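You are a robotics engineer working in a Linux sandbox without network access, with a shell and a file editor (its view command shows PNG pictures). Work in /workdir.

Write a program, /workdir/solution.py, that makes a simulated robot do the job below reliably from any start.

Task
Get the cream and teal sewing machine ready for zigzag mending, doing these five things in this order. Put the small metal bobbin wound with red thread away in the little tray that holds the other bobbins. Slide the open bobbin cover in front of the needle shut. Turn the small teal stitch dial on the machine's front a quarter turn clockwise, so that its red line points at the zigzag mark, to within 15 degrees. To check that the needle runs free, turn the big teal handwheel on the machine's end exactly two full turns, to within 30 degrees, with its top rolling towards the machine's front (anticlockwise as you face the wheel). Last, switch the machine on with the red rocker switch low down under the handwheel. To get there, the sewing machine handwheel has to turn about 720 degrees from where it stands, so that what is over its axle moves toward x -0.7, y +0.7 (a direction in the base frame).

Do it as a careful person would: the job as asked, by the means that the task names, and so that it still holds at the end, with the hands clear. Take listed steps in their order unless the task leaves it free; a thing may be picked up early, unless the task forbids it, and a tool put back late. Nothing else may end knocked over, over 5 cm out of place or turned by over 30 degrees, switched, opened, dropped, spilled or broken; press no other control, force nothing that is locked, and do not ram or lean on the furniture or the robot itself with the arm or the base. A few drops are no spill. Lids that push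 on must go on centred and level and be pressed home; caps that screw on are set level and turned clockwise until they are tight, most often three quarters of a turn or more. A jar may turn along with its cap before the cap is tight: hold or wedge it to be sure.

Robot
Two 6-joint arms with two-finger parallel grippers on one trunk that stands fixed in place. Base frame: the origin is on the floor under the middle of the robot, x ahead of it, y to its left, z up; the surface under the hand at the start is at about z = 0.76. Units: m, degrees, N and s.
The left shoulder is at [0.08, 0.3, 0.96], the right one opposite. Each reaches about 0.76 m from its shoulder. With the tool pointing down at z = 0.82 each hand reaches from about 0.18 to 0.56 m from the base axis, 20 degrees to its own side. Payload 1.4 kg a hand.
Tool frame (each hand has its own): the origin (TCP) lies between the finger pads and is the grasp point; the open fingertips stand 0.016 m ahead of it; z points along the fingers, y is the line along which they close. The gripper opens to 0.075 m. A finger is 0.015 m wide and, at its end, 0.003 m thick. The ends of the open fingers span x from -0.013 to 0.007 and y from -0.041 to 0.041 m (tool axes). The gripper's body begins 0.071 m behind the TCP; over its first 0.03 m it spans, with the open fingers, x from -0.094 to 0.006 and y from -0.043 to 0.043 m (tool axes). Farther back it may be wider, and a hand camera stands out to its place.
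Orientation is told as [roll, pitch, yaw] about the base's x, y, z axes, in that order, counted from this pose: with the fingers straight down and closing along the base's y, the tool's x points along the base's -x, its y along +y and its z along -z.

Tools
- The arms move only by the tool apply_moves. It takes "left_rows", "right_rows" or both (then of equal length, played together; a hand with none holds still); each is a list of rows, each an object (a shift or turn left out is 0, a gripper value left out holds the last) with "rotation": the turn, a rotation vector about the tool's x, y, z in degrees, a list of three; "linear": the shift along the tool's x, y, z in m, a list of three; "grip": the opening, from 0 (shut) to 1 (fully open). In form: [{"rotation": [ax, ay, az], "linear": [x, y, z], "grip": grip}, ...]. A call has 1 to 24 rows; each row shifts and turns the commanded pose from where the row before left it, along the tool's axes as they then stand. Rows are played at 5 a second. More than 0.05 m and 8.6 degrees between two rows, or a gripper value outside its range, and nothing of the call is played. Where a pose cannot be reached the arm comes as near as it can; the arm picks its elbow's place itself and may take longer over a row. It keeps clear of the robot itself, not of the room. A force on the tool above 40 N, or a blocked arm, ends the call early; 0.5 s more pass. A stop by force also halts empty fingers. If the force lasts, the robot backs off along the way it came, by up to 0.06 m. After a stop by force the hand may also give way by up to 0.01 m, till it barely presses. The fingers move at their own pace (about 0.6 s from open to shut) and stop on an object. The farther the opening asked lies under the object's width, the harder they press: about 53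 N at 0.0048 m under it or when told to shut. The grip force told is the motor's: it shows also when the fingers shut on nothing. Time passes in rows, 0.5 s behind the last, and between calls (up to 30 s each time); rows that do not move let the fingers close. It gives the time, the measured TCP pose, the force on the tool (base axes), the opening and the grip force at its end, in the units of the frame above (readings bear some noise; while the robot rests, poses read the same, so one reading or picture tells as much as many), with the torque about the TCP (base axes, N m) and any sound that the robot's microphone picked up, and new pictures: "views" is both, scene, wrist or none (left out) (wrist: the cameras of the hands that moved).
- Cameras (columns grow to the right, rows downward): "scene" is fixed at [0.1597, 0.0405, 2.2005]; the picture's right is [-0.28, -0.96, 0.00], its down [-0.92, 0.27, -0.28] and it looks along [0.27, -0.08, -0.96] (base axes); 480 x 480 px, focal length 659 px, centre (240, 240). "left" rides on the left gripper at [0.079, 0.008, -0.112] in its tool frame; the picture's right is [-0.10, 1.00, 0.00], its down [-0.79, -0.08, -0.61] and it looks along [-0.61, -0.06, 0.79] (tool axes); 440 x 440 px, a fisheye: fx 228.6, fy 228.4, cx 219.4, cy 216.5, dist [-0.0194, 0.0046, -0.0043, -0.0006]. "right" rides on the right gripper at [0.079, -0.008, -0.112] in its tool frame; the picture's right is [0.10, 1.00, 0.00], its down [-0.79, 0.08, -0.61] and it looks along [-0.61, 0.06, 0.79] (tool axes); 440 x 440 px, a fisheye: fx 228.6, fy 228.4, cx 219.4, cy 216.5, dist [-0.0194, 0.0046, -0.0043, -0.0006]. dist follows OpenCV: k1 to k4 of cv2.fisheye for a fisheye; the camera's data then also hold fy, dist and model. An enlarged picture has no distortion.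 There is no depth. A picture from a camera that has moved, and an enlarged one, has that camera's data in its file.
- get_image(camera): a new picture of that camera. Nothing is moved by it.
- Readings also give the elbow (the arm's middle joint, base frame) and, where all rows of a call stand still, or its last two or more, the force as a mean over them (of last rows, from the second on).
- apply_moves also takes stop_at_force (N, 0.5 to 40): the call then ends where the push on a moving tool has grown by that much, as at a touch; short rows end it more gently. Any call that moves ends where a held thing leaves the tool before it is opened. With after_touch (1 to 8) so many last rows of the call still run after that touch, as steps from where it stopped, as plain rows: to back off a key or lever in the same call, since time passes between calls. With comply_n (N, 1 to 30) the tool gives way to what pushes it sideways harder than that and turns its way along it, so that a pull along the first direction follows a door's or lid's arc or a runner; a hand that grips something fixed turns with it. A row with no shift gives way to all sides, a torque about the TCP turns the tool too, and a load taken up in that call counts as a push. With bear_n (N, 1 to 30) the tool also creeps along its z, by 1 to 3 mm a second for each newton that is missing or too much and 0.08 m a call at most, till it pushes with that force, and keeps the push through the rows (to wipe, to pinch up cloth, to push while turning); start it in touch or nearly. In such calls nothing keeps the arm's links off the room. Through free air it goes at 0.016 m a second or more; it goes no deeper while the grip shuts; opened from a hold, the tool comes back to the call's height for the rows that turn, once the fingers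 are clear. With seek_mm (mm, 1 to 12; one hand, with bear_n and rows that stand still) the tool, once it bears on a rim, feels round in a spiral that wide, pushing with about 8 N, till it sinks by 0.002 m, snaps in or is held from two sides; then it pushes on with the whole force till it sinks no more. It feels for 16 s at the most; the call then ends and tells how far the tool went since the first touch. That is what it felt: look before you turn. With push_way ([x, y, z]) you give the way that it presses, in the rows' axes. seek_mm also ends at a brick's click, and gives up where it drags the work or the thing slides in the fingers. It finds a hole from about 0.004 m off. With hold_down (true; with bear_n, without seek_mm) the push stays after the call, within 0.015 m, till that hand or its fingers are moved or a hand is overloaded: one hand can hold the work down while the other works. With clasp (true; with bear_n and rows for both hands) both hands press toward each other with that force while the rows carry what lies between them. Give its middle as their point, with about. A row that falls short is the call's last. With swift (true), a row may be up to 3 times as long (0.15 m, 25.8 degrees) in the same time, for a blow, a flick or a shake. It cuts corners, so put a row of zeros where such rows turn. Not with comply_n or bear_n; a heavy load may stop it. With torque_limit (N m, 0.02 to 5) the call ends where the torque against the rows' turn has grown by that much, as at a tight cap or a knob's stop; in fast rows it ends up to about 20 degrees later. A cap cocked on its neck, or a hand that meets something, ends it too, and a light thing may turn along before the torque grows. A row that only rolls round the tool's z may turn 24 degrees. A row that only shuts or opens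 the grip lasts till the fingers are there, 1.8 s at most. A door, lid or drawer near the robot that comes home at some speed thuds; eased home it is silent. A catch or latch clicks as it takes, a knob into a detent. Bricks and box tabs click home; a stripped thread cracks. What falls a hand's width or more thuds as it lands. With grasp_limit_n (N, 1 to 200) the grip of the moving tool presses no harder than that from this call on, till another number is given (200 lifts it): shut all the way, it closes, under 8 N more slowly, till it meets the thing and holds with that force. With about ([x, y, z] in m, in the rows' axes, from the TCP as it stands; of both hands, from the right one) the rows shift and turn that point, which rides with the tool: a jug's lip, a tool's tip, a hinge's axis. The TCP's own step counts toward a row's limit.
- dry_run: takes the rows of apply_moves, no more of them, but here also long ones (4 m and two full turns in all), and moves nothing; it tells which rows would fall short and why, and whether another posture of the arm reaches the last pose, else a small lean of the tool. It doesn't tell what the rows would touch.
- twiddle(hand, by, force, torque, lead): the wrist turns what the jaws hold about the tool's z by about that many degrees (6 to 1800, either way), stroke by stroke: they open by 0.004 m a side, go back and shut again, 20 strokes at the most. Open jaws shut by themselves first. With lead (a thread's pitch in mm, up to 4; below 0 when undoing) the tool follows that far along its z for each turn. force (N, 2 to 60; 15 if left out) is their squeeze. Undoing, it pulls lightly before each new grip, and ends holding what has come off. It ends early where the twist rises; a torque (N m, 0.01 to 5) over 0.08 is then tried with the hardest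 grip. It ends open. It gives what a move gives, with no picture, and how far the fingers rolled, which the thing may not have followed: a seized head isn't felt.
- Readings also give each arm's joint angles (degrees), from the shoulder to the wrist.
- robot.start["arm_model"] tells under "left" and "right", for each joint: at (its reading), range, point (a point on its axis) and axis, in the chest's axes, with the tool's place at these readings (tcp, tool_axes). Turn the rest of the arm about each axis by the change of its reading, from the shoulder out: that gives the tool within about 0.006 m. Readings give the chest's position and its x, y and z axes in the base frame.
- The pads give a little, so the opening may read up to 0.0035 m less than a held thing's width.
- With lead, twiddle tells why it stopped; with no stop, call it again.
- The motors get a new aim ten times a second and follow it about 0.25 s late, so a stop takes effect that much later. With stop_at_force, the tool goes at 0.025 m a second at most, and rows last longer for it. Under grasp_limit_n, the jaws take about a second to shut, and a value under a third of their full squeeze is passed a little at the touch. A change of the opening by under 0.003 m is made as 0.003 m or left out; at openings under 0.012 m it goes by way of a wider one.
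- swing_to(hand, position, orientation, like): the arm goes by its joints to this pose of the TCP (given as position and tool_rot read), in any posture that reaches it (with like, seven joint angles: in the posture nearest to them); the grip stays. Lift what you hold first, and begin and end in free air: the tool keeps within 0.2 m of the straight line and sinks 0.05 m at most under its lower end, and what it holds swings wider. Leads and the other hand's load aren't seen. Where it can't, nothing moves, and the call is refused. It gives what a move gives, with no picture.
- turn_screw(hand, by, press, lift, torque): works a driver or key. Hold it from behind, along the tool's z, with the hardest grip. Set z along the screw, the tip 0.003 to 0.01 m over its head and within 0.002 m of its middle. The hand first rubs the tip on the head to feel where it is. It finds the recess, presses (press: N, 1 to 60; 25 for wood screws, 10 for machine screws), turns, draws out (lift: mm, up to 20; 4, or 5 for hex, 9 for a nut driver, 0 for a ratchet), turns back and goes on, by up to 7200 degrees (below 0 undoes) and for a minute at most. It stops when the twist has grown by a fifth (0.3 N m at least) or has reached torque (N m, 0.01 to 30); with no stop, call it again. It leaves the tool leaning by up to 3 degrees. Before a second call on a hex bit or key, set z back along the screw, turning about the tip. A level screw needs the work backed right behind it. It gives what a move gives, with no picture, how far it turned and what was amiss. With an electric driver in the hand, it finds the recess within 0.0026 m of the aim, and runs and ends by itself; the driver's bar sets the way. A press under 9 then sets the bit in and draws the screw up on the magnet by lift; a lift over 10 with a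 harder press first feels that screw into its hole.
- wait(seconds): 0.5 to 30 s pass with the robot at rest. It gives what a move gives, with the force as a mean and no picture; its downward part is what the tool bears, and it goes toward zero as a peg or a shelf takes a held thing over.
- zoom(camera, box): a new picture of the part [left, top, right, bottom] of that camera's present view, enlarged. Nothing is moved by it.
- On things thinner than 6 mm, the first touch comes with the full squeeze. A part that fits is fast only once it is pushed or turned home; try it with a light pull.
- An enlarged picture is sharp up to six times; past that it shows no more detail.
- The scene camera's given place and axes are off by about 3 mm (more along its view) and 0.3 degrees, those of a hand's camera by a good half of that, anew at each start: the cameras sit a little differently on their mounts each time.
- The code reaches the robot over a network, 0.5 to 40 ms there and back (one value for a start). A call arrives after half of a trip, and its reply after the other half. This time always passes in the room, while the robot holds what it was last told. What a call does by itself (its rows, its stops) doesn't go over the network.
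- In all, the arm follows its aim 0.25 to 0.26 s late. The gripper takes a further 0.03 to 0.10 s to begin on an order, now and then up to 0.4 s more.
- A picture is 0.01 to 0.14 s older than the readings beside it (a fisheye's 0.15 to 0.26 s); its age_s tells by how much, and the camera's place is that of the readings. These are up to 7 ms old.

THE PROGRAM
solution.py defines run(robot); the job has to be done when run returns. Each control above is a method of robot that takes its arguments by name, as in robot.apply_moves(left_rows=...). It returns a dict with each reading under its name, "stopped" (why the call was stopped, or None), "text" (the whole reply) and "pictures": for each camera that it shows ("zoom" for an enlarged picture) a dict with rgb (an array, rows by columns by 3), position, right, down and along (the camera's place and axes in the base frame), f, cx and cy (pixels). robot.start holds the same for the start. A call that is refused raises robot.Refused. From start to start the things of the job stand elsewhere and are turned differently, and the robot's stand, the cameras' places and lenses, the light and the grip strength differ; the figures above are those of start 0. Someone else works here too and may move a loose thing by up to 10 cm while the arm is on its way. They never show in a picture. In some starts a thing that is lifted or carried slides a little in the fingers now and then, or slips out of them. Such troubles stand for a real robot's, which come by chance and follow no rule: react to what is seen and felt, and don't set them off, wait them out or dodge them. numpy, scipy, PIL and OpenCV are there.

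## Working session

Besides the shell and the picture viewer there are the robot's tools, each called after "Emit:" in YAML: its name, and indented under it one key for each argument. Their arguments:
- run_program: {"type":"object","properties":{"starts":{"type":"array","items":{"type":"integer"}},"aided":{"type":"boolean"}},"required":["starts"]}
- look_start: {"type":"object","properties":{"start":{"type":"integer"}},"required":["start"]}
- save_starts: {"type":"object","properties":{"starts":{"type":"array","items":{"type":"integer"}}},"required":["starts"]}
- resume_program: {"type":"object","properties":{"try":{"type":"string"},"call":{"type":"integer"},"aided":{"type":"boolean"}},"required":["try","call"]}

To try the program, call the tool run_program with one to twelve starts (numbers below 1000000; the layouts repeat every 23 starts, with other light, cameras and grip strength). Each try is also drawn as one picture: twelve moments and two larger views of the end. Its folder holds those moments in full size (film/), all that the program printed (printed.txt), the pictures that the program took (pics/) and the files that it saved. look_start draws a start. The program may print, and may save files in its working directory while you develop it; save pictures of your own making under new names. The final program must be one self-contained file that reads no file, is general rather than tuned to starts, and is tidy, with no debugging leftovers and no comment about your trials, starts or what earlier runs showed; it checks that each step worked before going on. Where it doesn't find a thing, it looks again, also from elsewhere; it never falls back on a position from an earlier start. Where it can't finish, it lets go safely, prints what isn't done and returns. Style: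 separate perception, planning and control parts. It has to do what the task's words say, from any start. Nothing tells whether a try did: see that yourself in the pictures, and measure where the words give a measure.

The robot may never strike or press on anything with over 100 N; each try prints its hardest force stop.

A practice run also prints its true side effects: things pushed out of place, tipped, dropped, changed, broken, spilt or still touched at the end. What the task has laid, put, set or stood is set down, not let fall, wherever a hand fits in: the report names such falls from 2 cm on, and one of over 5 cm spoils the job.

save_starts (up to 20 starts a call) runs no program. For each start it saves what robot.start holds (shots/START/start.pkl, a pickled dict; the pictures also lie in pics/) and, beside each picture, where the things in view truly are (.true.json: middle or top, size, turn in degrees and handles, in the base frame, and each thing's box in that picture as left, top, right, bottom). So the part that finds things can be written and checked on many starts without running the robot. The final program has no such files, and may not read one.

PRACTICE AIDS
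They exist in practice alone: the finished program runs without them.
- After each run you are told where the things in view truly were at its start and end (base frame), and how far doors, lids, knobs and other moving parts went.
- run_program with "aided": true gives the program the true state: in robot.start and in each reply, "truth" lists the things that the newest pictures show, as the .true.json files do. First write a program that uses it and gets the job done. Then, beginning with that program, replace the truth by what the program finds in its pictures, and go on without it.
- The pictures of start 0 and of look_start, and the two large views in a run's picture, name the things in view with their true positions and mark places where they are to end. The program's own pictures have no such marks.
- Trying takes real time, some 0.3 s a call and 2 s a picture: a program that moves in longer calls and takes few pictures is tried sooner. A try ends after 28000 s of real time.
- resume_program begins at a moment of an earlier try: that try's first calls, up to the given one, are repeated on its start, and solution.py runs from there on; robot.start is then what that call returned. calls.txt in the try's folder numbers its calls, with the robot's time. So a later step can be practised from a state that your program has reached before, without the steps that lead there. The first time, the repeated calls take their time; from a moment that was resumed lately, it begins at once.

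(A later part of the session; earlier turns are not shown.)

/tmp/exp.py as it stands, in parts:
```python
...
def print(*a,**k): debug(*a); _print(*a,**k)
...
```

```bash
cd /workdir; awk '$1>=129 && $1<=230' runs/033_start32/log.txt | cut -c1-150; cat > dev/t_calls.py <<'E'
import sys,pickle,numpy as np
np.set_printoptions(precision=1,suppress=True,linewidth=200)
rec=pickle.load(open(sys.argv[1]+'/rec.pkl','rb')); lo,hi=map(int,sys.argv[2].split(':')); h=sys.argv[3]
for k in range(lo,hi+1):
    n,a,r=rec[k]
    if h+'_position' in r and n!='wait': print(k,n[:5],len(a.get(h+'_rows',[])),np.array(r[h+'_position'])*1e3,np.delete(r[h+'_joint angles'],2),'F',np.array(r[h+'_wrist_force']),round(r[h+'_finger_gap']*1e3,1),r.get('heard') or '')
E
python dev/t_calls.py runs/033_start32 148:183 right
```

```text
 129   V ['wheel'] True (170, np.float64(0.9090909090909091)) 1.0 [ 0.5  0.4 -0.1 -0.2  0.6  0.4]
 129 count 265.5 240.0 191.0
 129 right 0.005 70 -115 -65
 135   V ['wheel'] True (79, np.float64(0.8061224489795918)) 1.0 [-0.3 -0.4  0.   0.2 -0.6 -0.4]
 138   R [ -0.1 -18.1  -0.3] [ 0.1 -0.3  0.4  0.9 -0.2 -0.3]
 139   R [ -1.5 -14.    3.2] [ 0.1  0.2  0.1  0.8  0.  -0.1]
 140   R [ -0.  -11.3   2.6] [ 0.3 -0.2  1.6 -0.4  0.4  0.2]
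 141   R [-0.3 -6.  -0.2] [ 0.2 -0.2  1.9 -0.8  0.4  0.1]
 142   R [-1.1 -3.9 -2.6] [ 0.2  0.1  1.  -0.6  0.6  0.2]
 143   S [ 1.5 -0.   2.1]
 148  hold 0.0717 [-0.3  1.   1.3] [ 0.2 -0.2  1.5]
 157   V ['wheel'] True (88, np.float64(0.8627450980392157)) 0.32 [-0.6 -0.   0.  -0.1  0.1  0. ]
 160   R [  0.2 -17.8   7.4] [ 0.3 -0.7  0.7 -0.1  0.3 -0.2]
 161   R [ -1.3 -10.6   5.3] [ 0.2 -0.2  0.4  0.2  0.4 -0.2]
 162   R [-0.8 -9.6  7. ] [ 0.1  0.7 -0.   0.3  0.1 -0.1]
 163   R [ 0.6 -6.  -1. ] [ 0.   0.3  0.4  0.3 -0.  -0. ]
 164   R [ 0.8 -3.9 -1.3] [ 0.   0.1  0.6  0.4 -0.   0.2]
 165   S [-0.3  0.1  0.9]
 166  hold 0.0717 [-0.3  0.1  0.9] [0.6 0.  2.1]
 175   V ['wheel'] True (110, np.float64(0.873015873015873)) 0.22 [-4.4  0.7 -0.2  0.   0.2 -1.5]
 182 STOP 182 stopped in row 5 (right hand): the force on the tool passed its limit at 40 N (the readings are from after the stop); the commanded pose
 182 RAISED stopped in row 5 (right hand): turn>take_hold>slide_in>run_up>step_to>ease>play
 182 Trying to wheel: stopped in row 5 (right hand): the force on the tool passed its limit at 40 N (the readings are from after the stop); the comman
 183 right 0.005 70 -105 -70
 189   V ['wheel'] True (176, np.float64(0.9214659685863874)) 1.0 [ 0.7  0.4 -0.2 -0.1  0.5  0.5]
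 189 count 363.5 96.0 288.1
 189 right 0.005 70 -110 -70
 195   V ['wheel'] True (86, np.float64(0.8514851485148515)) 1.0 [-0.5 -0.3  0.2  0.2 -0.5 -0.4]
 200   V ['wheel'] True (87, np.float64(0.8365384615384616)) 0.32 [-0.4 -0.  -0.  -0.1 -0.1 -0.3]
 204   R [ -0.6 -19.1  10.9] [ 0.3  1.6 -0.9  0.6  0.  -0.1]
 205   R [ -1.3 -12.8   1.1] [ 0.2  2.  -1.3  0.7  0.2 -0. ]
 206   R [  0.9 -11.3  -1.9] [ 0.3  1.3 -0.6  0.8  0.6  0.1]
 207   R [ 0.4 -6.9 -2.6] [ 0.3  1.1 -0.6  1.   0.6  0.1]
 208   R [-0.6 -3.  -1.2] [ 0.3  1.2 -0.7  0.6  0.6  0.3]
 209   S [ 4.2 -6.1  2.1]
 214  hold 0.0711 [-0.6  0.2  6.4] [ 0.2 -0.7  0.6]
 223   V ['wheel'] True (92, np.float64(0.8141592920353983)) 0.22 [-3.5  0.5 -0.2 -0.1  0.2 -1.1]
 228 STOP 228 stopped in row 3 (right hand): the force on the tool passed its limit at 40 N (the readings are from after the stop); the commanded pose
 228 RAISED stopped in row 3 (right hand): turn>take_hold>line_up>glide>settle>ease>play
 228 Trying to wheel: stopped in row 3 (right hand): the force on the tool passed its limit at 40 N (the readings are from after the stop); the comman
 229 right 0.005 70 -100 -75
148 apply 1 [ 754.5  -60.  1020.7] [13.8 65.7 32.3 11.1 81.5 93.3] F [-0.4 -0.5 -0.5] 71.7 
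149 apply 4 [ 751.7  -60.9 1016.3] [ 13.1  62.1  53.6 -21.9  78.5  89.2] F [ 4.1 -2.2  2. ] 71.7 
150 apply 4 [ 748.7  -62.3 1013. ] [ 12.3  68.9  54.2 -44.7  75.   85.6] F [-16.8  -6.5   1.9] 71.7 
151 apply 4 [ 748.6  -63.7 1011.4] [ 11.8  83.3  37.3 -57.6  72.9  82.4] F [-22.   -5.3   2.8] 71.7 
152 apply 1 [ 750.3  -63.6 1008.8] [ 11.9  83.9  36.7 -57.1  73.5  82.4] F [-2.1 -1.   1.8] 75.0 
153 apply 5 [ 752.5 -105.  1001.3] [  8.   81.6  42.8 -60.7  70.4  84.2] F [ 1.3  0.9 -1.7] 75.0 
154 apply 24 [ 755.6 -100.4 1020.9] [ 9.8 61.9 39.3  8.4 77.7 91.8] F [-10.   -2.4  -1.4] 75.0 
158 apply 2 [ 757.5  -99.9 1021.1] [ 9.8 63.  37.2  9.4 77.7 91.8] F [-10.4  -1.5  -1.2] 75.0 
159 apply 2 [ 756.3  -97.1 1010.1] [10.2 63.2 38.1  9.5 78.2 92.1] F [10.2  1.3  0.8] 75.0 
160 apply 4 [ 756.4  -95.4 1025.4] [10.3 62.8 36.7 10.  78.4 92.1] F [-3.  -0.7 -1.6] 75.0 
161 apply 4 [ 754.9  -88.3 1023.2] [10.9 62.9 36.9  9.6 78.7 92.1] F [5.6 0.3 0.9] 75.0 
162 apply 4 [ 755.4  -87.2 1025. ] [11.2 62.9 36.3 10.2 79.4 92.1] F [-7.4 -1.2 -0.3] 75.0 
163 apply 4 [ 756.9  -83.6 1017.1] [11.5 64.5 34.7 10.6 79.5 92.2] F [-8.2 -1.2 -1.5] 75.0 
164 apply 4 [ 757.1  -81.5 1016.8] [11.7 64.8 34.2 10.9 79.7 92.2] F [ 2.1 -0.1  1.5] 75.0 
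165 apply 7 [ 756.1  -60.6 1019. ] [13.6 67.4 28.8 13.4 81.3 92.9] F [-11.   -3.4  -2.2] 75.0 
166 apply 1 [ 756.7  -60.5 1021.1] [13.7 67.8 27.5 14.2 81.7 93.1] F [-8.8 -2.8 -0.2] 71.7 
167 apply 4 [754.7 -64.3 988.6] [ 12.9  63.7  51.8 -16.4  79.2  89.5] F [ 9.  -2.  -0.2] 71.7 
168 apply 4 [ 757.2  -65.2 1010.7] [ 11.7  74.7  46.2 -46.1  73.9  86.1] F [-15.3  -6.9   2.5] 71.6 
169 apply 5 [ 757.8  -68.5 1044.4] [ 11.6  87.7  23.2 -50.5  74.5  84.2] F [-8.6 -0.5  6.7] 71.6 
170 apply 1 [ 758.4  -65.5 1011. ] [ 11.6  89.3  25.2 -51.   73.4  84.4] F [-11.4  -1.8   2.1] 75.0 
171 apply 5 [ 759.  -105.5 1018.8] [  7.9  85.3  32.9 -56.4  70.5  86.3] F [14.1  2.2 -2.7] 75.0 
172 apply 23 [ 758.   -99.8 1021. ] [ 9.8 62.8 37.8  8.6 77.7 92. ] F [-2.7 -1.1 -0.1] 75.0 
176 apply 2 [ 766.8  -99.7 1027.4] [ 9.5 71.2 20.1 17.5 76.6 91.3] F [-8.5 -0.4  0.1] 75.0 
177 apply 5 [ 766.  -103.8 1008.7] [ 9.  71.1 22.5 17.6 76.1 91. ] F [-5.9 -1.2 -1.4] 75.0 
178 apply 4 [ 765.4 -100.7 1006.4] [ 9.4 71.  23.2 17.1 76.4 90.8] F [ 1.1 -0.3 -1.5] 75.0 
179 apply 4 [ 767.  -102.9 1030.8] [ 9.2 70.3 21.5 16.5 76.3 91. ] F [ 5.5  1.2 -0.9] 75.0 
180 apply 4 [ 765.5 -102.8 1009.4] [ 9.2 70.  24.9 16.1 76.3 91.4] F [-7.6 -1.2 -0.6] 75.0 
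181 apply 2 [ 765.5 -100.4 1019.3] [ 9.4 69.9 23.7 16.3 76.6 91.3] F [-8.2 -1.8 -0.4] 75.0 
182 apply 7 [764.  -98.1 976.1] [ 9.7 73.5 22.2 19.4 76.7 91.3] F [8.4 1.4 0.4] 75.0 
183 apply 1 [763.5 -98.4 973.1] [ 9.6 73.5 22.5 19.3 76.7 91.3] F [6.3 0.3 0.3] 75.0 
```

```bash
cd /workdir; python - <<'E'
import pickle,numpy as np
np.set_printoptions(precision=1,suppress=True,linewidth=200)
rec=pickle.load(open('runs/033_start32/rec.pkl','rb'))
for k in (148,149,150,151,166,167,168,169,170):
    n,a,r=rec[k]
    print(k,[( (np.array(x['linear'])*1e3).round(1).tolist(),np.round(x.get('rotation',[0]),1).tolist()) for x in a['right_rows']])
    print('   ',r['clock'],r['right_position'],r['right_tool_rot'],r['right_wrist_force'],r['right_wrist_torque'],r['right_finger_force'])
print(rec[167][2]['text'][:900])
E
python dev/t_calls.py runs/033_start32 20:130 right | awk '$NF<74 || $(NF-1)<74'
```

```text
148 [([0.0, 0.0, 0.0], [0])]
    224.2 [0.7545, -0.06, 1.0207] [71.0, 5.9, -69.3] [-0.4, -0.5, -0.5] [0.14, -0.18, 0.03] 20.4
149 [([-1.1, 8.3, 0.4], [-7.4, -0.5, -1.7]), ([0.1, -1.1, -0.4], [-5.0, 0.0, -1.8]), ([-0.5, -15.6, 3.0], [-3.8, 0.0, -1.7]), ([0.0, 0.0, 0.0], [0])]
    225.5 [0.7517, -0.0609, 1.0163] [86.3, -0.1, -65.4] [4.1, -2.2, 2.0] [-0.33, 0.21, 0.13] 21.0
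150 [([-0.9, -2.6, -1.9], [-5.0, 2.9, -2.7]), ([-2.1, -1.3, -0.4], [-4.8, -0.2, -2.0]), ([-0.6, 5.9, 1.3], [-5.6, -0.1, -2.2]), ([0.0, 0.0, 0.0], [0])]
    226.9 [0.7487, -0.0623, 1.013] [101.3, -7.3, -63.9] [-16.8, -6.5, 1.9] [-0.12, 0.1, -0.11] 20.8
151 [([0.2, -0.6, -3.4], [-5.4, 2.1, -2.9]), ([-0.0, -1.4, -0.5], [-4.5, -0.1, -2.1]), ([0.2, -1.3, -0.5], [-4.5, -0.1, -2.1]), ([0.0, 0.0, 0.0], [0])]
    228.2 [0.7486, -0.0637, 1.0114] [116.5, -14.5, -66.3] [-22.0, -5.3, 2.8] [-0.16, -0.04, -0.21] 21.4
166 [([0.0, 0.0, 0.0], [0])]
    248.7 [0.7567, -0.0605, 1.0211] [70.6, 5.7, -69.5] [-8.8, -2.8, -0.2] [0.02, -0.04, 0.11] 21.2
167 [([2.4, 13.3, -5.0], [-6.9, -0.2, -2.6]), ([0.2, -1.1, -0.4], [-5.0, -0.0, -1.8]), ([-0.3, -10.3, 1.8], [-4.3, -0.0, -1.7]), ([0.0, 0.0, 0.0], [0])]
    250.0 [0.7547, -0.0643, 0.9886] [81.0, 1.2, -66.3] [9.0, -2.0, -0.2] [-0.08, 0.21, 0.18] 21.3
168 [([-7.1, -36.0, 3.5], [-1.3, 2.2, -1.8]), ([-2.0, 6.6, 3.5], [-7.3, -0.2, -2.8]), ([-1.2, -0.9, 2.6], [-6.4, -0.2, -2.6]), ([0.0, 0.0, 0.0], [0])]
    251.8 [0.7572, -0.0652, 1.0107] [104.7, -7.9, -63.7] [-15.3, -6.9, 2.5] [-0.11, 0.12, 0.19] 26.1
169 [([-0.0, 12.5, -1.2], [-4.2, 1.6, -1.1]), ([-0.2, 12.5, -0.3], [-4.2, 1.6, -1.1]), ([-0.8, -0.7, -0.4], [-3.4, -0.1, -1.6]), ([0.1, -0.6, -0.2], [-3.4, -0.0, -1.6]), ([0.0, 0.0, 0.0], [0])]
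    253.3 [0.7578, -0.0685, 1.0444] [119.1, -12.6, -67.7] [-8.6, -0.5, 6.7] [-0.04, -0.22, 0.09] 25.6
170 [([0.0, 0.0, 0.0], [0])]
    254.6 [0.7584, -0.0655, 1.011] [116.0, -12.4, -65.9] [-11.4, -1.8, 2.1] [0.08, -0.08, -0.05] 0.2
clock: 250.0
left_position: [0.2989, 0.3809, 1.0391]
left_tool_rot: [0.2, -30.0, -0.2]
left_wrist_force: [0.5, -0.2, 0.6]
left_wrist_torque: [-0.01, 0.03, -0.01]
left_finger_gap: 0.075
left_finger_force: 0.0
left_joint angles: [-22.5, -19.8, 0.0, 109.3, 62.3, 79.1, -19.9]
left_elbow: [-0.0041, 0.2728, 1.208]
right_position: [0.7547, -0.0643, 0.9886]
right_tool_rot: [81.0, 1.2, -66.3]
right_wrist_force: [9.0, -2.0, -0.2]
right_wrist_torque: [-0.08, 0.21, 0.18]
right_finger_gap: 0.0717
right_finger_force: 21.3
right_joint angles: [12.9, 63.7, 0.0, 51.8, -16.4, 79.2, 89.5]
right_elbow: [0.31, -0.243, 1.0767]
right joints allow a turn about the tool's z of: [20.0, -200.0]
chest position: [-0.0003, -0.0002, 0.9599]
chest axes: [[1.0, 0.0, 0.0004], [0.0, 1.0, 0.0002], [-0.0004, -0.0002, 1.0]]
21 apply 4 [ 754.4  -80.2 1021.5] [11.8 63.3 36.5  9.7 79.8 92.4] F [ 3.5 -0.1  1.1] 75.0 
22 apply 6 [ 752.9  -60.2 1020.6] [13.8 65.2 32.9 11.4 81.6 93. ] F [-15.6  -4.2  -1.6] 75.0 
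23 apply 4 [ 755.4  -62.2 1019.2] [13.6 66.3 30.8 12.6 81.7 93. ] F [-10.1  -2.4  -1.5] 75.0 
24 apply 4 [ 756.8  -60.  1019.2] [13.8 67.  30.  12.  81.8 93.2] F [11.3  2.8  0.1] 75.0 
25 apply 4 [ 754.1  -61.9 1019.2] [13.7 65.5 32.5 11.6 81.7 93.2] F [ 5.   1.4 -0.6] 75.0 
26 apply 1 [ 753.6  -62.2 1021.2] [13.7 65.2 32.6 12.  81.8 93.4] F [-8.2 -1.7 -0.7] 71.1 
27 apply 4 [ 749.3  -61.5 1016.3] [ 13.2  61.   55.  -21.5  79.   89.2] F [ 1.1 -3.3  1.7] 71.1 
28 apply 4 [ 746.4  -62.8 1013.4] [ 12.6  67.2  57.  -45.1  76.4  85.5] F [-9.5 -4.9 -0.1] 71.1 
29 apply 4 [ 745.7  -64.8 1009. ] [ 12.   80.4  43.4 -59.6  74.2  82.3] F [-13.6  -1.9   1.9] 70.9 
30 apply 1 [ 746.   -64.6 1010. ] [ 12.   80.5  43.1 -59.4  74.2  82.6] F [-9.6 -2.1  1.6] 75.0 
31 apply 5 [ 747.6 -106.3 1002.5] [  8.1  78.5  48.7 -62.7  71.1  84.3] F [ 8.1  2.  -3.3] 75.0 
32 apply 24 [ 754.2 -100.9 1020.4] [ 9.8 61.1 40.7  7.9 77.8 91.8] F [-16.2  -3.6  -2.2] 75.0 
33 apply 1 [ 754.1 -100.9 1020.8] [ 9.8 61.1 40.7  7.9 77.8 91.8] F [-10.   -2.8  -0.7] 75.0 
37 apply 2 [ 755.2 -100.5 1021.4] [ 9.8 61.8 39.3  8.7 77.9 91.8] F [-10.5  -2.1  -1.4] 75.0 
38 apply 2 [ 755.5  -97.9 1021.5] [10.1 62.2 38.4  9.2 78.1 91.9] F [-9.7 -2.4 -1.6] 75.0 
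39 apply 4 [ 755.3  -94.4 1018.8] [10.4 62.5 38.3  9.1 78.4 92.1] F [-6.3 -1.5  0.2] 75.0 
40 apply 4 [ 755.6  -91.2 1016.7] [10.7 63.  37.8  9.1 78.7 92.2] F [-10.4  -2.4  -2.1] 75.0 
41 apply 4 [ 755.3  -86.7 1018.6] [11.3 63.1 37.  10.  79.7 92.2] F [-2.7 -1.7  0.2] 75.0 
42 apply 4 [ 755.7  -84.1 1019.6] [11.4 63.8 35.4 10.7 79.5 92.3] F [-5.9 -1.3 -1.2] 75.0 
43 apply 4 [ 755.2  -80.2 1017.6] [11.8 64.2 35.1 10.8 79.6 92.3] F [-6.6 -2.9  0.6] 75.0 
45 apply 1 [ 756.1  -60.3 1020.4] [13.7 67.1 29.4 12.9 81.6 93.1] F [ 5.8 -0.5  2.4] 71.2 
46 apply 4 [ 753.1  -61.6 1016.1] [ 13.   62.4  52.7 -21.1  78.6  89. ] F [ 6.  -1.8  1.9] 71.1 
47 apply 4 [ 750.3  -63.4 1013.4] [ 12.5  68.6  54.6 -44.4  76.2  85.4] F [-15.3  -4.8   0.3] 71.1 
48 apply 4 [ 750.1  -65.4 1010.1] [ 11.9  82.7  38.8 -58.   74.3  82.1] F [-16.3  -4.4   4.9] 71.1 
49 apply 1 [ 751.1  -64.9 1013.4] [ 12.   83.   37.7 -57.3  74.4  82.4] F [ 8.7  1.6 -2.1] 75.0 
50 apply 5 [ 752.3 -107.1 1005.5] [  8.   80.3  44.5 -61.2  71.2  84.1] F [14.2  2.7 -4.8] 75.0 
51 apply 24 [ 755.1 -100.4 1021.1] [ 9.8 61.6 39.9  8.  78.  91.9] F [-15.2  -2.9  -1.3] 75.0 
55 apply 2 [ 756.   -99.4 1021.8] [ 9.9 62.3 38.1  9.2 77.9 91.6] F [-1.3  0.   0.6] 75.0 
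56 apply 4 [ 755.4  -99.3 1018.3] [ 9.9 62.4 38.3  9.6 77.9 91.8] F [4.6 0.6 1.2] 75.0 
57 apply 2 [ 756.7  -96.9 1029.5] [10.2 62.4 36.9  9.6 78.4 92.1] F [5.7 0.4 1.3] 75.0 
58 apply 4 [ 755.4  -93.  1017.7] [10.5 62.8 37.9  9.3 78.5 92.1] F [ 0.7 -0.2  1.1] 75.0 
59 apply 4 [ 755.   -90.5 1016.5] [10.8 62.9 37.9  9.3 78.7 92.1] F [-2.2 -0.8  1.9] 75.0 
60 apply 4 [ 755.9  -86.6 1017.4] [11.1 63.5 36.8  9.5 79.  92.1] F [-10.2  -2.6  -0.7] 75.0 
61 apply 4 [ 755.5  -82.6 1018.9] [11.6 64.1 34.7 11.4 79.6 92.3] F [-9.7 -1.4 -1.2] 75.0 
62 apply 4 [ 755.9  -80.9 1018. ] [11.7 64.6 33.9 11.7 79.7 92.3] F [-3.4 -1.8 -0.1] 75.0 
63 apply 7 [ 755.6  -59.4 1018.3] [13.8 66.9 30.  12.7 81.7 93.3] F [-8.5 -2.8 -0.4] 75.0 
64 apply 1 [ 756.6  -58.8 1020.3] [13.9 67.7 28.2 13.4 81.7 93.4] F [-0.2 -1.5  1.8] 71.2 
65 apply 4 [ 752.   -59.4 1002.7] [ 13.2  62.9  52.7 -19.3  78.6  89.3] F [11.5 -1.   0. ] 71.1 
66 apply 4 [ 751.4  -61.1 1012.3] [ 12.3  71.1  51.4 -45.8  74.8  85.1] F [-18.9  -6.3   1.6] 71.1 
67 apply 4 [ 751.4  -61.8 1010.9] [ 12.   84.1  35.4 -55.8  73.3  82.3] F [-16.1  -3.1   4.4] 71.1 
68 apply 1 [ 752.   -63.  1010.8] [ 11.9  84.4  35.  -55.6  73.3  82.3] F [-5.1 -1.2  0.9] 75.0 
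69 apply 5 [ 753.2 -104.7 1002.3] [  8.   81.6  42.3 -60.2  70.3  84.1] F [-2.5 -0.2  1.5] 75.0 
74 apply 2 [ 755.9 -101.4 1017. ] [ 9.8 62.4 38.5  9.6 77.9 92. ] F [-9.7 -1.  -1.2] 75.0 
76 apply 4 [ 755.9  -95.2 1019.7] [10.3 62.5 38.3  8.7 78.4 91.9] F [-7.5 -1.4 -0.6] 75.0 
77 apply 4 [ 755.6  -91.6 1019.1] [10.7 63.2 36.8 10.  78.6 91.9] F [5.5 0.8 0.8] 75.0 
78 apply 4 [ 756.8  -86.6 1018.5] [11.2 64.  35.2 10.9 79.6 92.2] F [-4.8 -1.4 -0.6] 75.0 
79 apply 4 [ 755.4  -84.2 1007.8] [11.5 64.2 36.2 10.8 79.7 92.3] F [-0.8  0.3 -0.1] 75.0 
80 apply 4 [ 755.1  -80.5 1022.1] [11.8 63.9 34.9 11.  79.7 92.4] F [-6.6 -2.2 -0.7] 75.0 
81 apply 7 [ 760.8  -72.1 1020.9] [12.9 67.4 28.4 13.7 82.5 92.9] F [-9.4 -4.4 -1.1] 75.0 
82 apply 4 [ 757.4 -101.  1021. ] [ 9.9 62.1 39.   8.2 78.5 92.1] F [10.8  2.3  1.5] 75.0 
86 apply 2 [ 756.7 -103.2 1021.8] [ 9.7 61.9 38.9  8.9 78.2 92. ] F [-4.7 -0.2 -2.8] 75.0 
87 apply 2 [ 756.5  -99.7 1021.9] [ 9.9 62.2 38.4  9.  78.2 91.9] F [1.1 0.  2.1] 75.0 
88 apply 4 [ 756.1  -97.  1020.3] [10.2 62.8 37.3  9.9 78.2 91.8] F [-8.4 -2.3 -0.8] 75.0 
89 apply 4 [ 755.9  -93.3 1018.8] [10.5 63.1 37.   9.9 78.3 91.8] F [-10.   -1.4  -0.3] 75.0 
91 apply 4 [ 756.7  -87.7 1017.5] [11.2 63.6 36.4  9.9 79.5 92.3] F [-8.3 -2.1  0.2] 75.0 
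92 apply 4 [ 755.9  -85.  1022.2] [11.4 63.6 35.6 10.5 79.6 92.4] F [-9.9 -3.3 -1.1] 75.0 
93 apply 7 [ 756.6  -61.6 1020.3] [13.5 67.8 27.8 14.1 81.3 93. ] F [-1.  -1.1  0.9] 75.0 
94 apply 4 [ 758.9  -61.5 1019.3] [13.6 68.4 27.4 13.3 81.7 93.2] F [13.3  3.2  1.1] 75.0 
95 apply 4 [ 756.4  -64.1 1019.1] [13.4 66.7 30.  13.  81.7 93.2] F [7.9 1.5 0.1] 75.0 
96 apply 1 [ 756.3  -64.9 1020.6] [13.4 66.4 30.4 12.7 81.6 93.3] F [-8.1 -1.2  0.2] 71.1 
97 apply 4 [ 750.9  -63.8 1003.8] [ 12.4  62.7  52.3 -18.1  76.4  89.4] F [-0.1 -4.6  2.6] 71.1 
98 apply 4 [ 748.9  -65.5 1011.7] [ 11.4  70.7  51.7 -45.2  71.7  85.3] F [-13.9  -4.3   2.8] 70.9 
99 apply 5 [ 749.9  -68.3 1010.4] [ 10.9  83.6  36.  -55.7  70.2  82.6] F [-18.   -3.3   3.6] 70.9 
100 apply 1 [ 750.8  -67.2 1011.8] [ 10.9  84.5  34.1 -54.9  70.2  82.6] F [ 4.5  0.  -0.4] 75.0 
101 apply 5 [ 753.3 -107.1 1003.4] [  7.2  82.7  39.3 -58.2  67.1  84.4] F [ 8.8  1.3 -3.3] 75.0 
102 apply 24 [ 756.9 -103.5 1022.3] [ 9.6 62.  39.   8.5 77.8 91.9] F [-7.2 -1.6 -0.1] 75.0 
106 apply 2 [ 756.8 -100.6 1020.8] [ 9.8 62.2 38.8  8.5 78.1 92. ] F [-9.7 -2.  -1.7] 75.0 
107 apply 2 [ 756.2  -98.2 1020.9] [10.1 62.3 38.6  8.7 78.3 92.1] F [-9.5 -2.2 -0.4] 75.0 
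108 apply 4 [ 756.3  -94.5 1018.6] [10.5 63.1 36.8 10.4 78.7 92.2] F [-10.   -2.4  -0.9] 75.0 
109 apply 4 [ 755.8  -91.9 1017.6] [10.7 63.3 36.6 10.6 78.9 92.2] F [ 2.6 -0.3  0.8] 75.0 
110 apply 4 [ 754.9  -86.6 1017.7] [11.3 63.2 36.6 10.6 79.7 92.6] F [-6.4 -1.1 -1.1] 75.0 
111 apply 4 [ 756.   -84.2 1019.7] [11.5 63.9 35.1 11.1 79.8 92.6] F [-9.4 -2.2 -0.8] 75.0 
112 apply 4 [ 755.7  -79.6 1018.1] [11.9 64.3 34.6 11.2 80.2 92.6] F [-4.9 -1.4  0.8] 75.0 
113 apply 6 [ 757.2  -61.7 1017.9] [13.7 67.4 28.9 13.5 82.1 93.2] F [-10.1  -3.2  -0.1] 75.0 
114 apply 4 [ 756.1  -58.4 1023. ] [13.9 68.2 26.2 15.2 81.9 93.2] F [-12.   -2.3  -1.3] 75.0 
115 apply 4 [ 758.3  -60.9 1018.1] [13.7 67.6 29.2 12.1 81.8 93.5] F [5.6 0.4 1.5] 75.0 
116 apply 4 [ 753.8  -60.2 1025.9] [13.8 67.4 26.6 16.5 81.9 93.4] F [ 1.3  0.8 -1.1] 75.0 
117 apply 5 [ 758.   -58.1 1019.2] [13.9 68.  28.1 12.7 81.9 93.3] F [14.1  4.   0.9] 75.0 
118 apply 1 [ 758.9  -58.6 1020.2] [13.9 68.1 28.2 12.3 81.9 93.3] F [7.6 1.7 0. ] 71.7 
119 apply 4 [ 756.   -58.7 1015.9] [ 13.2  63.9  51.2 -22.7  78.7  88.7] F [9.5 0.2 0.8] 71.4 
120 apply 4 [ 753.2  -60.3 1013.7] [ 12.6  70.   51.9 -43.6  76.3  85.3] F [-15.6  -5.5   1.2] 71.4 
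121 apply 4 [ 752.6  -62.8 1019.6] [ 12.2  83.7  35.3 -56.3  75.1  82.2] F [-14.8  -2.8   2.7] 71.2 
123 apply 5 [ 756.4 -104.4 1005.7] [  8.3  82.8  40.  -59.7  71.8  83.8] F [ 7.6  0.5 -3.1] 75.0 
124 apply 24 [ 726.3 -145.9 1029.8] [  2.9  58.4  66.3 -52.8  50.1  24.8] F [-7.9  0.   0.3] 75.0 
125 apply 24 [ 727.4 -189.2 1008.2] [ -3.1  62.3  57.3 -32.7  17.4 -70.7] F [-6.1  0.5 -0.4] 75.0 
130 apply 24 [ 714.6 -161.9  984.4] [  1.4  54.2  62.7 -17.8  40.  -10.8] F [ 5.6 -0.1 -1.8] 75.0 
```

```bash
cd /workdir; cat > solution.py <<'E'
def run(robot):
    def show(r):
        print(r["clock"], r["right_position"], r["right_joint angles"], r["right_wrist_force"], r["right_finger_gap"],
              [(t["name"][-9:], t.get("pivot")) for t in r.get("truth", []) if "wheel" in t["name"]])
    show(robot.start)
    for k in range(3):
        show(robot.wait(seconds=0.5))
    r = robot.get_image(camera="right"); print([t for t in r.get("truth", []) if "wheel" in t["name"]])
E
```

```text
(no output)
```

Emit:
resume_program:
  try: "033_start32"
  call: 167
  aided: true

```text
start 32: the program ran to its end; ended at 253 s after 4 calls; force stops 0; side effects: sewer wheel is still touched; picture: runs/034_start32/film.png
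truly, at the start (base frame, m): bobbin middle [0.544, 0.181, 0.766], turned -101.0 degrees; bobbin tray top [0.52, 0.32, 0.763], turned 180.0 degrees; sewing machine bobbin cover middle [0.643, 0.29, 0.837], slid to 0.042 (shut 0.0, open 0.042); sewing machine stitch dial middle [0.69, 0.007, 0.96], turned to 0.0 degrees (shut 0.0, open 180.0); sewing machine handwheel middle [0.77, -0.062, 1.0], turned to -0.0 degrees (shut 0.0, open 360.0); sewing machine power switch middle [0.75, -0.054, 0.805], turned to -7.0 degrees (shut -7.0, open 7.0); bobbin middle [0.469, 0.3, 0.77], turned 90.0 degrees; bobbin middle [0.469, 0.34, 0.77], turned 90.0 degrees; bobbin middle [0.503, 0.34, 0.77], turned 90.0 degrees; thread spool middle [0.512, -0.22, 0.786], turned -180.0 degrees; bobbin tray middle [0.52, 0.32, 0.766], turned 180.0 degrees; bobbin middle [0.537, 0.3, 0.77], turned 90.0 degrees; bobbin middle [0.537, 0.34, 0.77], turned 90.0 degrees; bobbin middle [0.571, 0.3, 0.77], turned 90.0 degrees; thread spool middle [0.532, -0.17, 0.786], turned -180.0 degrees; bobbin middle [0.571, 0.34, 0.77], turned 90.0 degrees
truly, at the end (base frame, m): bobbin middle [0.544, 0.181, 0.766], turned -101.0 degrees; bobbin tray top [0.52, 0.32, 0.763], turned 180.0 degrees; sewing machine bobbin cover middle [0.644, 0.286, 0.837], slid to 0.042 (shut 0.0, open 0.042); sewing machine stitch dial middle [0.698, 0.004, 0.96], turned to 0.0 degrees (shut 0.0, open 180.0); sewing machine handwheel middle [0.779, -0.063, 1.0], turned to 333.1 degrees (shut 0.0, open 360.0); sewing machine power switch middle [0.759, -0.056, 0.805], turned to -7.0 degrees (shut -7.0, open 7.0); sewing machine middle [0.774, 0.159, 0.915], turned -89.0 degrees; sewing machine plug middle [0.989, -0.12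, 0.89], turned -90.0 degrees; folded top middle [0.849, -0.232, 0.836], turned -84.0 degrees; sewing machine speed slider middle [0.714, 0.179, 1.011], slid to 0.0 (shut 0.0, open 0.05); folded shirt middle [0.848, -0.238, 0.813], turned -83.0 degrees; sewing machine cord middle [0.948, -0.075, 0.787]; folded jeans middle [0.844, -0.234, 0.78], turned -85.0 degrees; pin cushion middle [0.652, -0.258, 0.78]; bobbin middle [0.469, 0.34, 0.77], turned 90.0 degrees; bobbin middle [0.469, 0.3, 0.77], turned 90.0 degrees
truly, parts that move: sewing machine bobbin cover slides from 0 (shut) to 42 (open) mm: 42 at the start, 42 to 42 on the way, 42 at the end; sewing machine stitch dial turns from 0 (shut) to 180 (open) degrees: 0 at the start, 0 to 0 on the way, 0 at the end; sewing machine handwheel turns from 0 (shut) to 360 (open) degrees: -0 at the start, -1.5 to 333.1 on the way, 333.1 at the end; sewing machine power switch turns from -7 (shut) to 7 (open) degrees: -7 at the start, -7 to -7 on the way, -7 at the end; sewing machine speed slider slides from 0 (shut) to 50 (open) mm: 0 at the start, 0 to 0 on the way, 0 at the end
250.0 [0.7547, -0.064, 0.9886] [12.9, 63.7, 0.0, 51.8, -16.4, 79.2, 89.5] [9.0, -2.9, -0.1] 0.0717 [('handwheel', [0.779, -0.051, 1.0])]
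251.0 [0.7577, -0.0638, 1.0173] [13.2, 63.0, 0.0, 52.0, -21.9, 80.5, 89.0] [8.6, -0.6, 1.1] 0.0717 [('handwheel', [0.779, -0.051, 1.0])]
252.0 [0.7577, -0.0638, 1.0174] [13.2, 63.0, 0.0, 52.0, -21.9, 80.5, 89.0] [7.1, -1.4, 0.1] 0.0717 [('handwheel', [0.779, -0.051, 1.0])]
253.0 [0.7577, -0.0638, 1.0174] [13.2, 63.0, 0.0, 52.0, -21.9, 80.5, 89.0] [7.6, -0.5, -0.3] 0.0717 [('handwheel', [0.779, -0.051, 1.0])]
[{'name': 'sewing machine handwheel', 'centre': [0.779, -0.063, 1.0], 'handles': [[0.779, -0.064, 1.0]], 'moves': 'turns', 'axis': [0.02, -1.0, 0.0], 'pivot': [0.779, -0.051, 1.0], 'now': 333.1, 'shut_open': [0.0, 360.0]}]
```

```bash
cd /workdir; python dev/t_calls.py runs/033_start32 359:374 right; awk '$1>=359 && $1<=365' runs/033_start32/log.txt; python dev/t_calls.py runs/033_start32 453:462 right; awk '$1>=453 && $1<=459' runs/033_start32/log.txt;  python dev/t_calls.py runs/033_start32 567:581 right; awk '$1>=567 && $1<=581' runs/033_start32/log.txt | cut -c1-100; python dev/t_calls.py runs/033_start685 410:419 right; awk '$1>=410 && $1<=413' runs/033_start685/log.txt
```

```text
359 apply 2 [753.4 -88.  847.3] [11.3 77.1 40.6 -9.6 65.5  3.5] F [-8.  -0.6  0.8] 0.0 
360 apply 4 [752.8 -84.  842.8] [11.7 77.7 40.2 -9.9 65.7  3.6] F [-11.8  -2.8   2.7] 0.0 
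361 apply 4 [752.2 -81.1 841.2] [11.9 78.2 39.6 -9.6 65.8  3.7] F [-9.  -2.6  1.7] 0.0 
362 apply 4 [751.6 -77.1 839.8] [12.4 78.3 39.4 -9.4 66.4  3.9] F [ 1.2 -0.4  0.3] 0.0 
363 apply 4 [751.5 -73.7 841.2] [12.7 78.5 38.9 -9.1 66.7  4. ] F [-9.8 -2.3  1.6] 0.0 
364 apply 4 [752.3 -70.  841.5] [13.1 79.2 37.4 -8.5 67.   4.1] F [ 1.1 -0.6  1. ] 0.0 
365 apply 4 [752.  -68.8 840.5] [13.2 79.4 37.  -8.3 67.3  4.7] F [-10.2  -2.3   1.9] 0.0 
366 apply 4 [752.2 -67.3 839.7] [13.3 80.  35.8 -7.3 67.4  4.7] F [-10.1  -3.6   1.9] 0.0 
367 apply 4 [752.8 -66.7 839.6] [13.4 80.1 35.6 -7.2 67.8  4.7] F [-9.3 -2.6  2. ] 0.0 
368 apply 4 [752.3 -65.8 837.4] [13.5 80.5 35.3 -7.2 67.8  4.8] F [ 3.5 -1.1  0.3] 0.0 
369 apply 5 [751.  -64.7 835.2] [13.6 80.4 35.7 -7.3 68.   4.8] F [-3.9 -4.8  1.3] 0.0 
370 apply 5 [750.7 -63.2 834.8] [13.8 80.5 35.6 -7.2 68.3  4.8] F [ 3.1 -3.7  1.1] 0.0 
371 apply 4 [750.3 -61.9 833.6] [14.  80.6 35.3 -6.7 68.5  4.8] F [-9.1 -8.1  1.3] 0.0 
372 apply 5 [750.4 -59.  834.3] [14.2 80.7 35.3 -7.2 68.6  4.8] F [ 9.6 -6.1  0.7] 0.0 
373 apply 4 [749.7 -57.9 834.2] [14.4 80.6 35.3 -6.9 68.9  4.6] F [ -6.5 -10.4   1.1] 0.0 
374 apply 6 [753.4 -65.1 831.6] [14.3 80.9 34.4 -5.6 71.3  3.7] F [ 4.5  0.5 -1.2] 0.0 click
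 360   R [  0.9 -16.7   2. ] [0.2 0.9 0.5 0.  0.1 0.3]
 361   R [  0.2 -13.8   0.4] [0.3 0.7 0.7 0.2 0.4 0.5]
 362   R [-0.4 -9.8 -1.1] [0.3 0.8 0.4 0.4 0.4 0.6]
 363   R [-0.5 -6.4  0.3] [ 0.2  1.1 -0.3  0.7  0.4  0.7]
 364   R [ 0.3 -2.7  0.7] [ 0.2  1.1 -0.3  0.8  0.4  0.8]
 365   N 0.0 [-0.  -1.5 -0.4] -1.5 37.0
453 apply 2 [748.3 -89.2 846.4] [  9.7  79.7  54.7 -39.9  71.7  70.2] F [1.2 0.1 0.7] 0.0 
454 apply 4 [748.5 -88.3 844.7] [  9.9  79.8  54.4 -39.1  72.   70.2] F [-7.1 -2.4  4. ] 0.0 
455 apply 4 [749.  -86.3 842.2] [ 10.1  79.9  53.9 -37.9  72.5  70. ] F [-4.9 -3.1  5.1] 0.0 
456 apply 4 [749.  -83.8 840.1] [ 10.4  80.4  53.4 -37.8  73.   70. ] F [-1.1 -3.   5.4] 0.0 
457 apply 4 [744.6 -68.  837.3] [ 11.7  81.   53.  -38.2  73.1  70. ] F [-3.2 -2.4  6.5] 0.0 
458 apply 4 [744.7 -67.5 837.1] [ 11.7  81.1  52.3 -37.   72.7  70.1] F [-4.8 -3.   6.7] 0.0 
459 apply 6 [744.9 -67.  836.7] [ 11.7  81.2  52.1 -36.9  72.8  70.5] F [-5.9 -3.7  8.8] 0.0 
460 apply 4 [744.9 -65.3 837. ] [ 11.9  81.3  52.  -36.9  73.1  70.6] F [-1.9 -3.1  6.8] 0.0 
461 apply 4 [744.6 -63.7 837. ] [ 12.1  81.4  52.  -37.3  73.3  70.8] F [-3.9 -4.5  8.1] 0.0 
462 apply 4 [743.8 -61.  837.5] [ 12.4  81.3  52.  -37.2  73.5  71. ] F [-6.  -4.2  7.8] 0.0 
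 454   R [  4.1 -20.6  14.4] [ 0.6  2.   0.1  3.9 -0.2 -0.4]
 455   R [  4.6 -18.6  11.7] [ 0.9  2.8  0.2  4.3 -0.6 -0.4]
 456   R [  4.6 -16.1   9.6] [ 1.3  3.2  0.4  4.9 -1.2 -0.3]
 457   R [-0.  -0.1  6.8] [ 0.8  3.3  0.5  6.  -1.5 -0.2]
 458   R [-0.   0.5  6.5] [ 0.6  3.5  0.8  6.3 -1.  -0.1]
 459   N 0.0 [0.2 1.  6.1] 1.0 52.1
567 apply 4 [748.4 -88.3 837.9] [  9.9  80.2  53.8 -37.3  72.2  69.6] F [ 0.4 -0.3  0.2] 0.0 
568 apply 4 [748.6 -87.8 837.4] [ 10.   80.3  53.9 -37.8  72.6  69.8] F [ 1.9 -0.9  1.4] 0.0 
569 apply 4 [747.4 -83.5 836.6] [ 10.5  80.3  54.3 -38.5  73.2  70.1] F [ 6.8  1.9 -1.1] 0.0 
570 apply 4 [746.6 -80.6 834.3] [ 10.8  80.6  54.1 -38.4  73.4  70. ] F [-5.1 -2.5  4. ] 0.0 
571 apply 4 [746.2 -75.5 834.3] [ 11.2  80.8  53.2 -37.4  73.4  70. ] F [-3.3 -1.   3.1] 0.0 
572 apply 3 [745.7 -73.7 832.4] [ 11.4  81.   53.1 -37.1  73.6  70.1] F [-8.4 -2.7  4.6] 0.0 
573 apply 3 [745.9 -71.  832.3] [ 11.6  81.   52.6 -36.2  73.7  70. ] F [-7.6 -2.7  4.4] 0.0 
574 apply 4 [746.5 -70.7 831.7] [ 11.6  81.3  52.1 -35.9  73.8  70. ] F [-8.2 -2.   4.9] 0.0 
575 apply 4 [746.7 -69.8 831.2] [ 11.8  81.3  52.  -35.9  74.3  70. ] F [-4.6 -3.2  2.9] 0.0 
576 apply 4 [746.2 -68.3 828.9] [ 12.   81.6  51.9 -35.9  74.5  70.2] F [-3.5 -3.6  4. ] 0.0 
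577 apply 4 [745.7 -67.4 826.9] [ 12.1  81.6  51.9 -35.4  74.6  70.1] F [-7.2 -5.1  4.5] 0.0 
578 apply 4 [745.2 -66.1 825.1] [ 12.2  81.8  51.8 -35.2  74.6  70.1] F [-2.3 -5.9  2.6] 0.0 
579 apply 4 [744.3 -64.8 823.6] [ 12.4  81.8  51.9 -35.2  74.9  70.2] F [-0.2 -6.6  2.9] 0.0 
580 apply 5 [743.9 -63.4 822.2] [ 12.5  81.9  51.9 -35.1  75.1  70.4] F [ 2.5 -6.4  0.8] 0.0 
581 apply 5 [747.4 -68.2 822.6] [ 12.5  81.8  52.1 -35.2  77.   70.3] F [-4.4 -1.7  1. ] 0.0 
 567   R [  2.8 -15.4   5.9] [ 0.3  1.3 -0.5  0.6  0.5  1. ]
 568   R [  3.  -15.    5.4] [ 0.6  1.4 -0.   0.5  0.4  1.2]
 569   R [  1.8 -10.7   4.7] [ 0.6  1.7 -0.2  1.4  0.   1. ]
 570   R [ 1.  -7.8  2.4] [ 0.7  1.8 -0.6  2.3 -0.3  1.1]
 571   R [ 0.5 -2.6  2.3] [ 0.7  1.9 -0.5  2.4 -0.3  1.1]
 572   N 0.0 [-0.  -0.8  0.3] -0.8 53.1
 573   N 0.1 [0.1 1.9 0.1] 1.8 52.6
 574   N 0.0 [ 0.7  2.2 -0.5] 2.2 52.1
 575   N 1.0 [ 0.9  3.  -1.1] 2.3 52.0
 576   N 2.1 [ 0.4  4.5 -3.4] 2.9 51.9
 577   N 3.0 [-0.1  5.4 -5.5] 3.1 51.9
 578   N 4.3 [-0.6  6.7 -7.4] 3.5 51.8
 579   N 5.7 [-1.5  8.  -9. ] 3.7 51.9
 580   N 7.4 [ -1.9   9.4 -10.4] 3.8 51.9
 581 STOP 581 stopped in row 5 (right hand): the arm was blocked (hand on something outside); the co
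 581 RAISED stopped in row 5 (right hand): run>carry_out>do>poke>push>press>play
 581 Trying to switch the machine on: stopped in row 5 (right hand): the arm was blocked (hand on so
410 apply 4 [738.2 -74.8 831. ] [13.1 75.  45.8 -9.4 69.2  8.9] F [-8.  -1.8  2. ] 0.0 
411 apply 4 [738.4 -73.1 827.4] [13.3 75.7 45.2 -9.3 69.3  8.9] F [-5.9 -2.5  0.9] 0.0 
412 apply 4 [740.1 -69.8 827.1] [13.7 76.2 44.5 -9.7 70.2  8.9] F [-8.7 -3.   1.5] 0.0 
413 apply 4 [739.8 -67.2 827.7] [13.9 76.4 43.8 -9.2 70.3  9.2] F [-8.6 -3.1  1.8] 0.0 
414 apply 4 [741.  -66.9 827.7] [14.  76.8 43.1 -8.8 70.7  9.2] F [-8.8 -3.   1.6] 0.0 
415 apply 4 [740.5 -66.2 826. ] [14.  77.  42.8 -8.6 70.7  9.3] F [-6.7 -3.6  0.8] 0.0 
416 apply 5 [740.  -65.1 825.6] [14.2 77.  42.9 -8.6 70.9  9.3] F [ 1.5 -2.8  0.3] 0.0 
417 apply 4 [739.7 -64.1 824.7] [14.3 77.1 42.7 -8.2 71.   9.3] F [-4.3 -5.8  0.9] 0.0 
418 apply 5 [739.4 -63.1 824.3] [14.4 77.2 42.5 -7.9 71.4  9.4] F [-3.6 -5.7  1.3] 0.0 
419 apply 5 [738.4 -59.9 824.6] [14.7 77.1 42.8 -8.6 71.3  9.2] F [-0.8 -6.6  0.6] 0.0 click
 410   R [-0.7 -9.3  3.2] [ 0.2  0.4  1.6 -0.8 -0.2  0.1]
 411   R [-0.5 -7.6 -0.4] [ 0.3  0.4  1.5 -1.   0.1  0.2]
 412   R [ 1.3 -4.4 -0.6] [ 0.4  0.3  1.4 -0.5 -0.1  0.4]
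 413   N 0.0 [ 1.  -1.8 -0.1] -1.8 43.8
```

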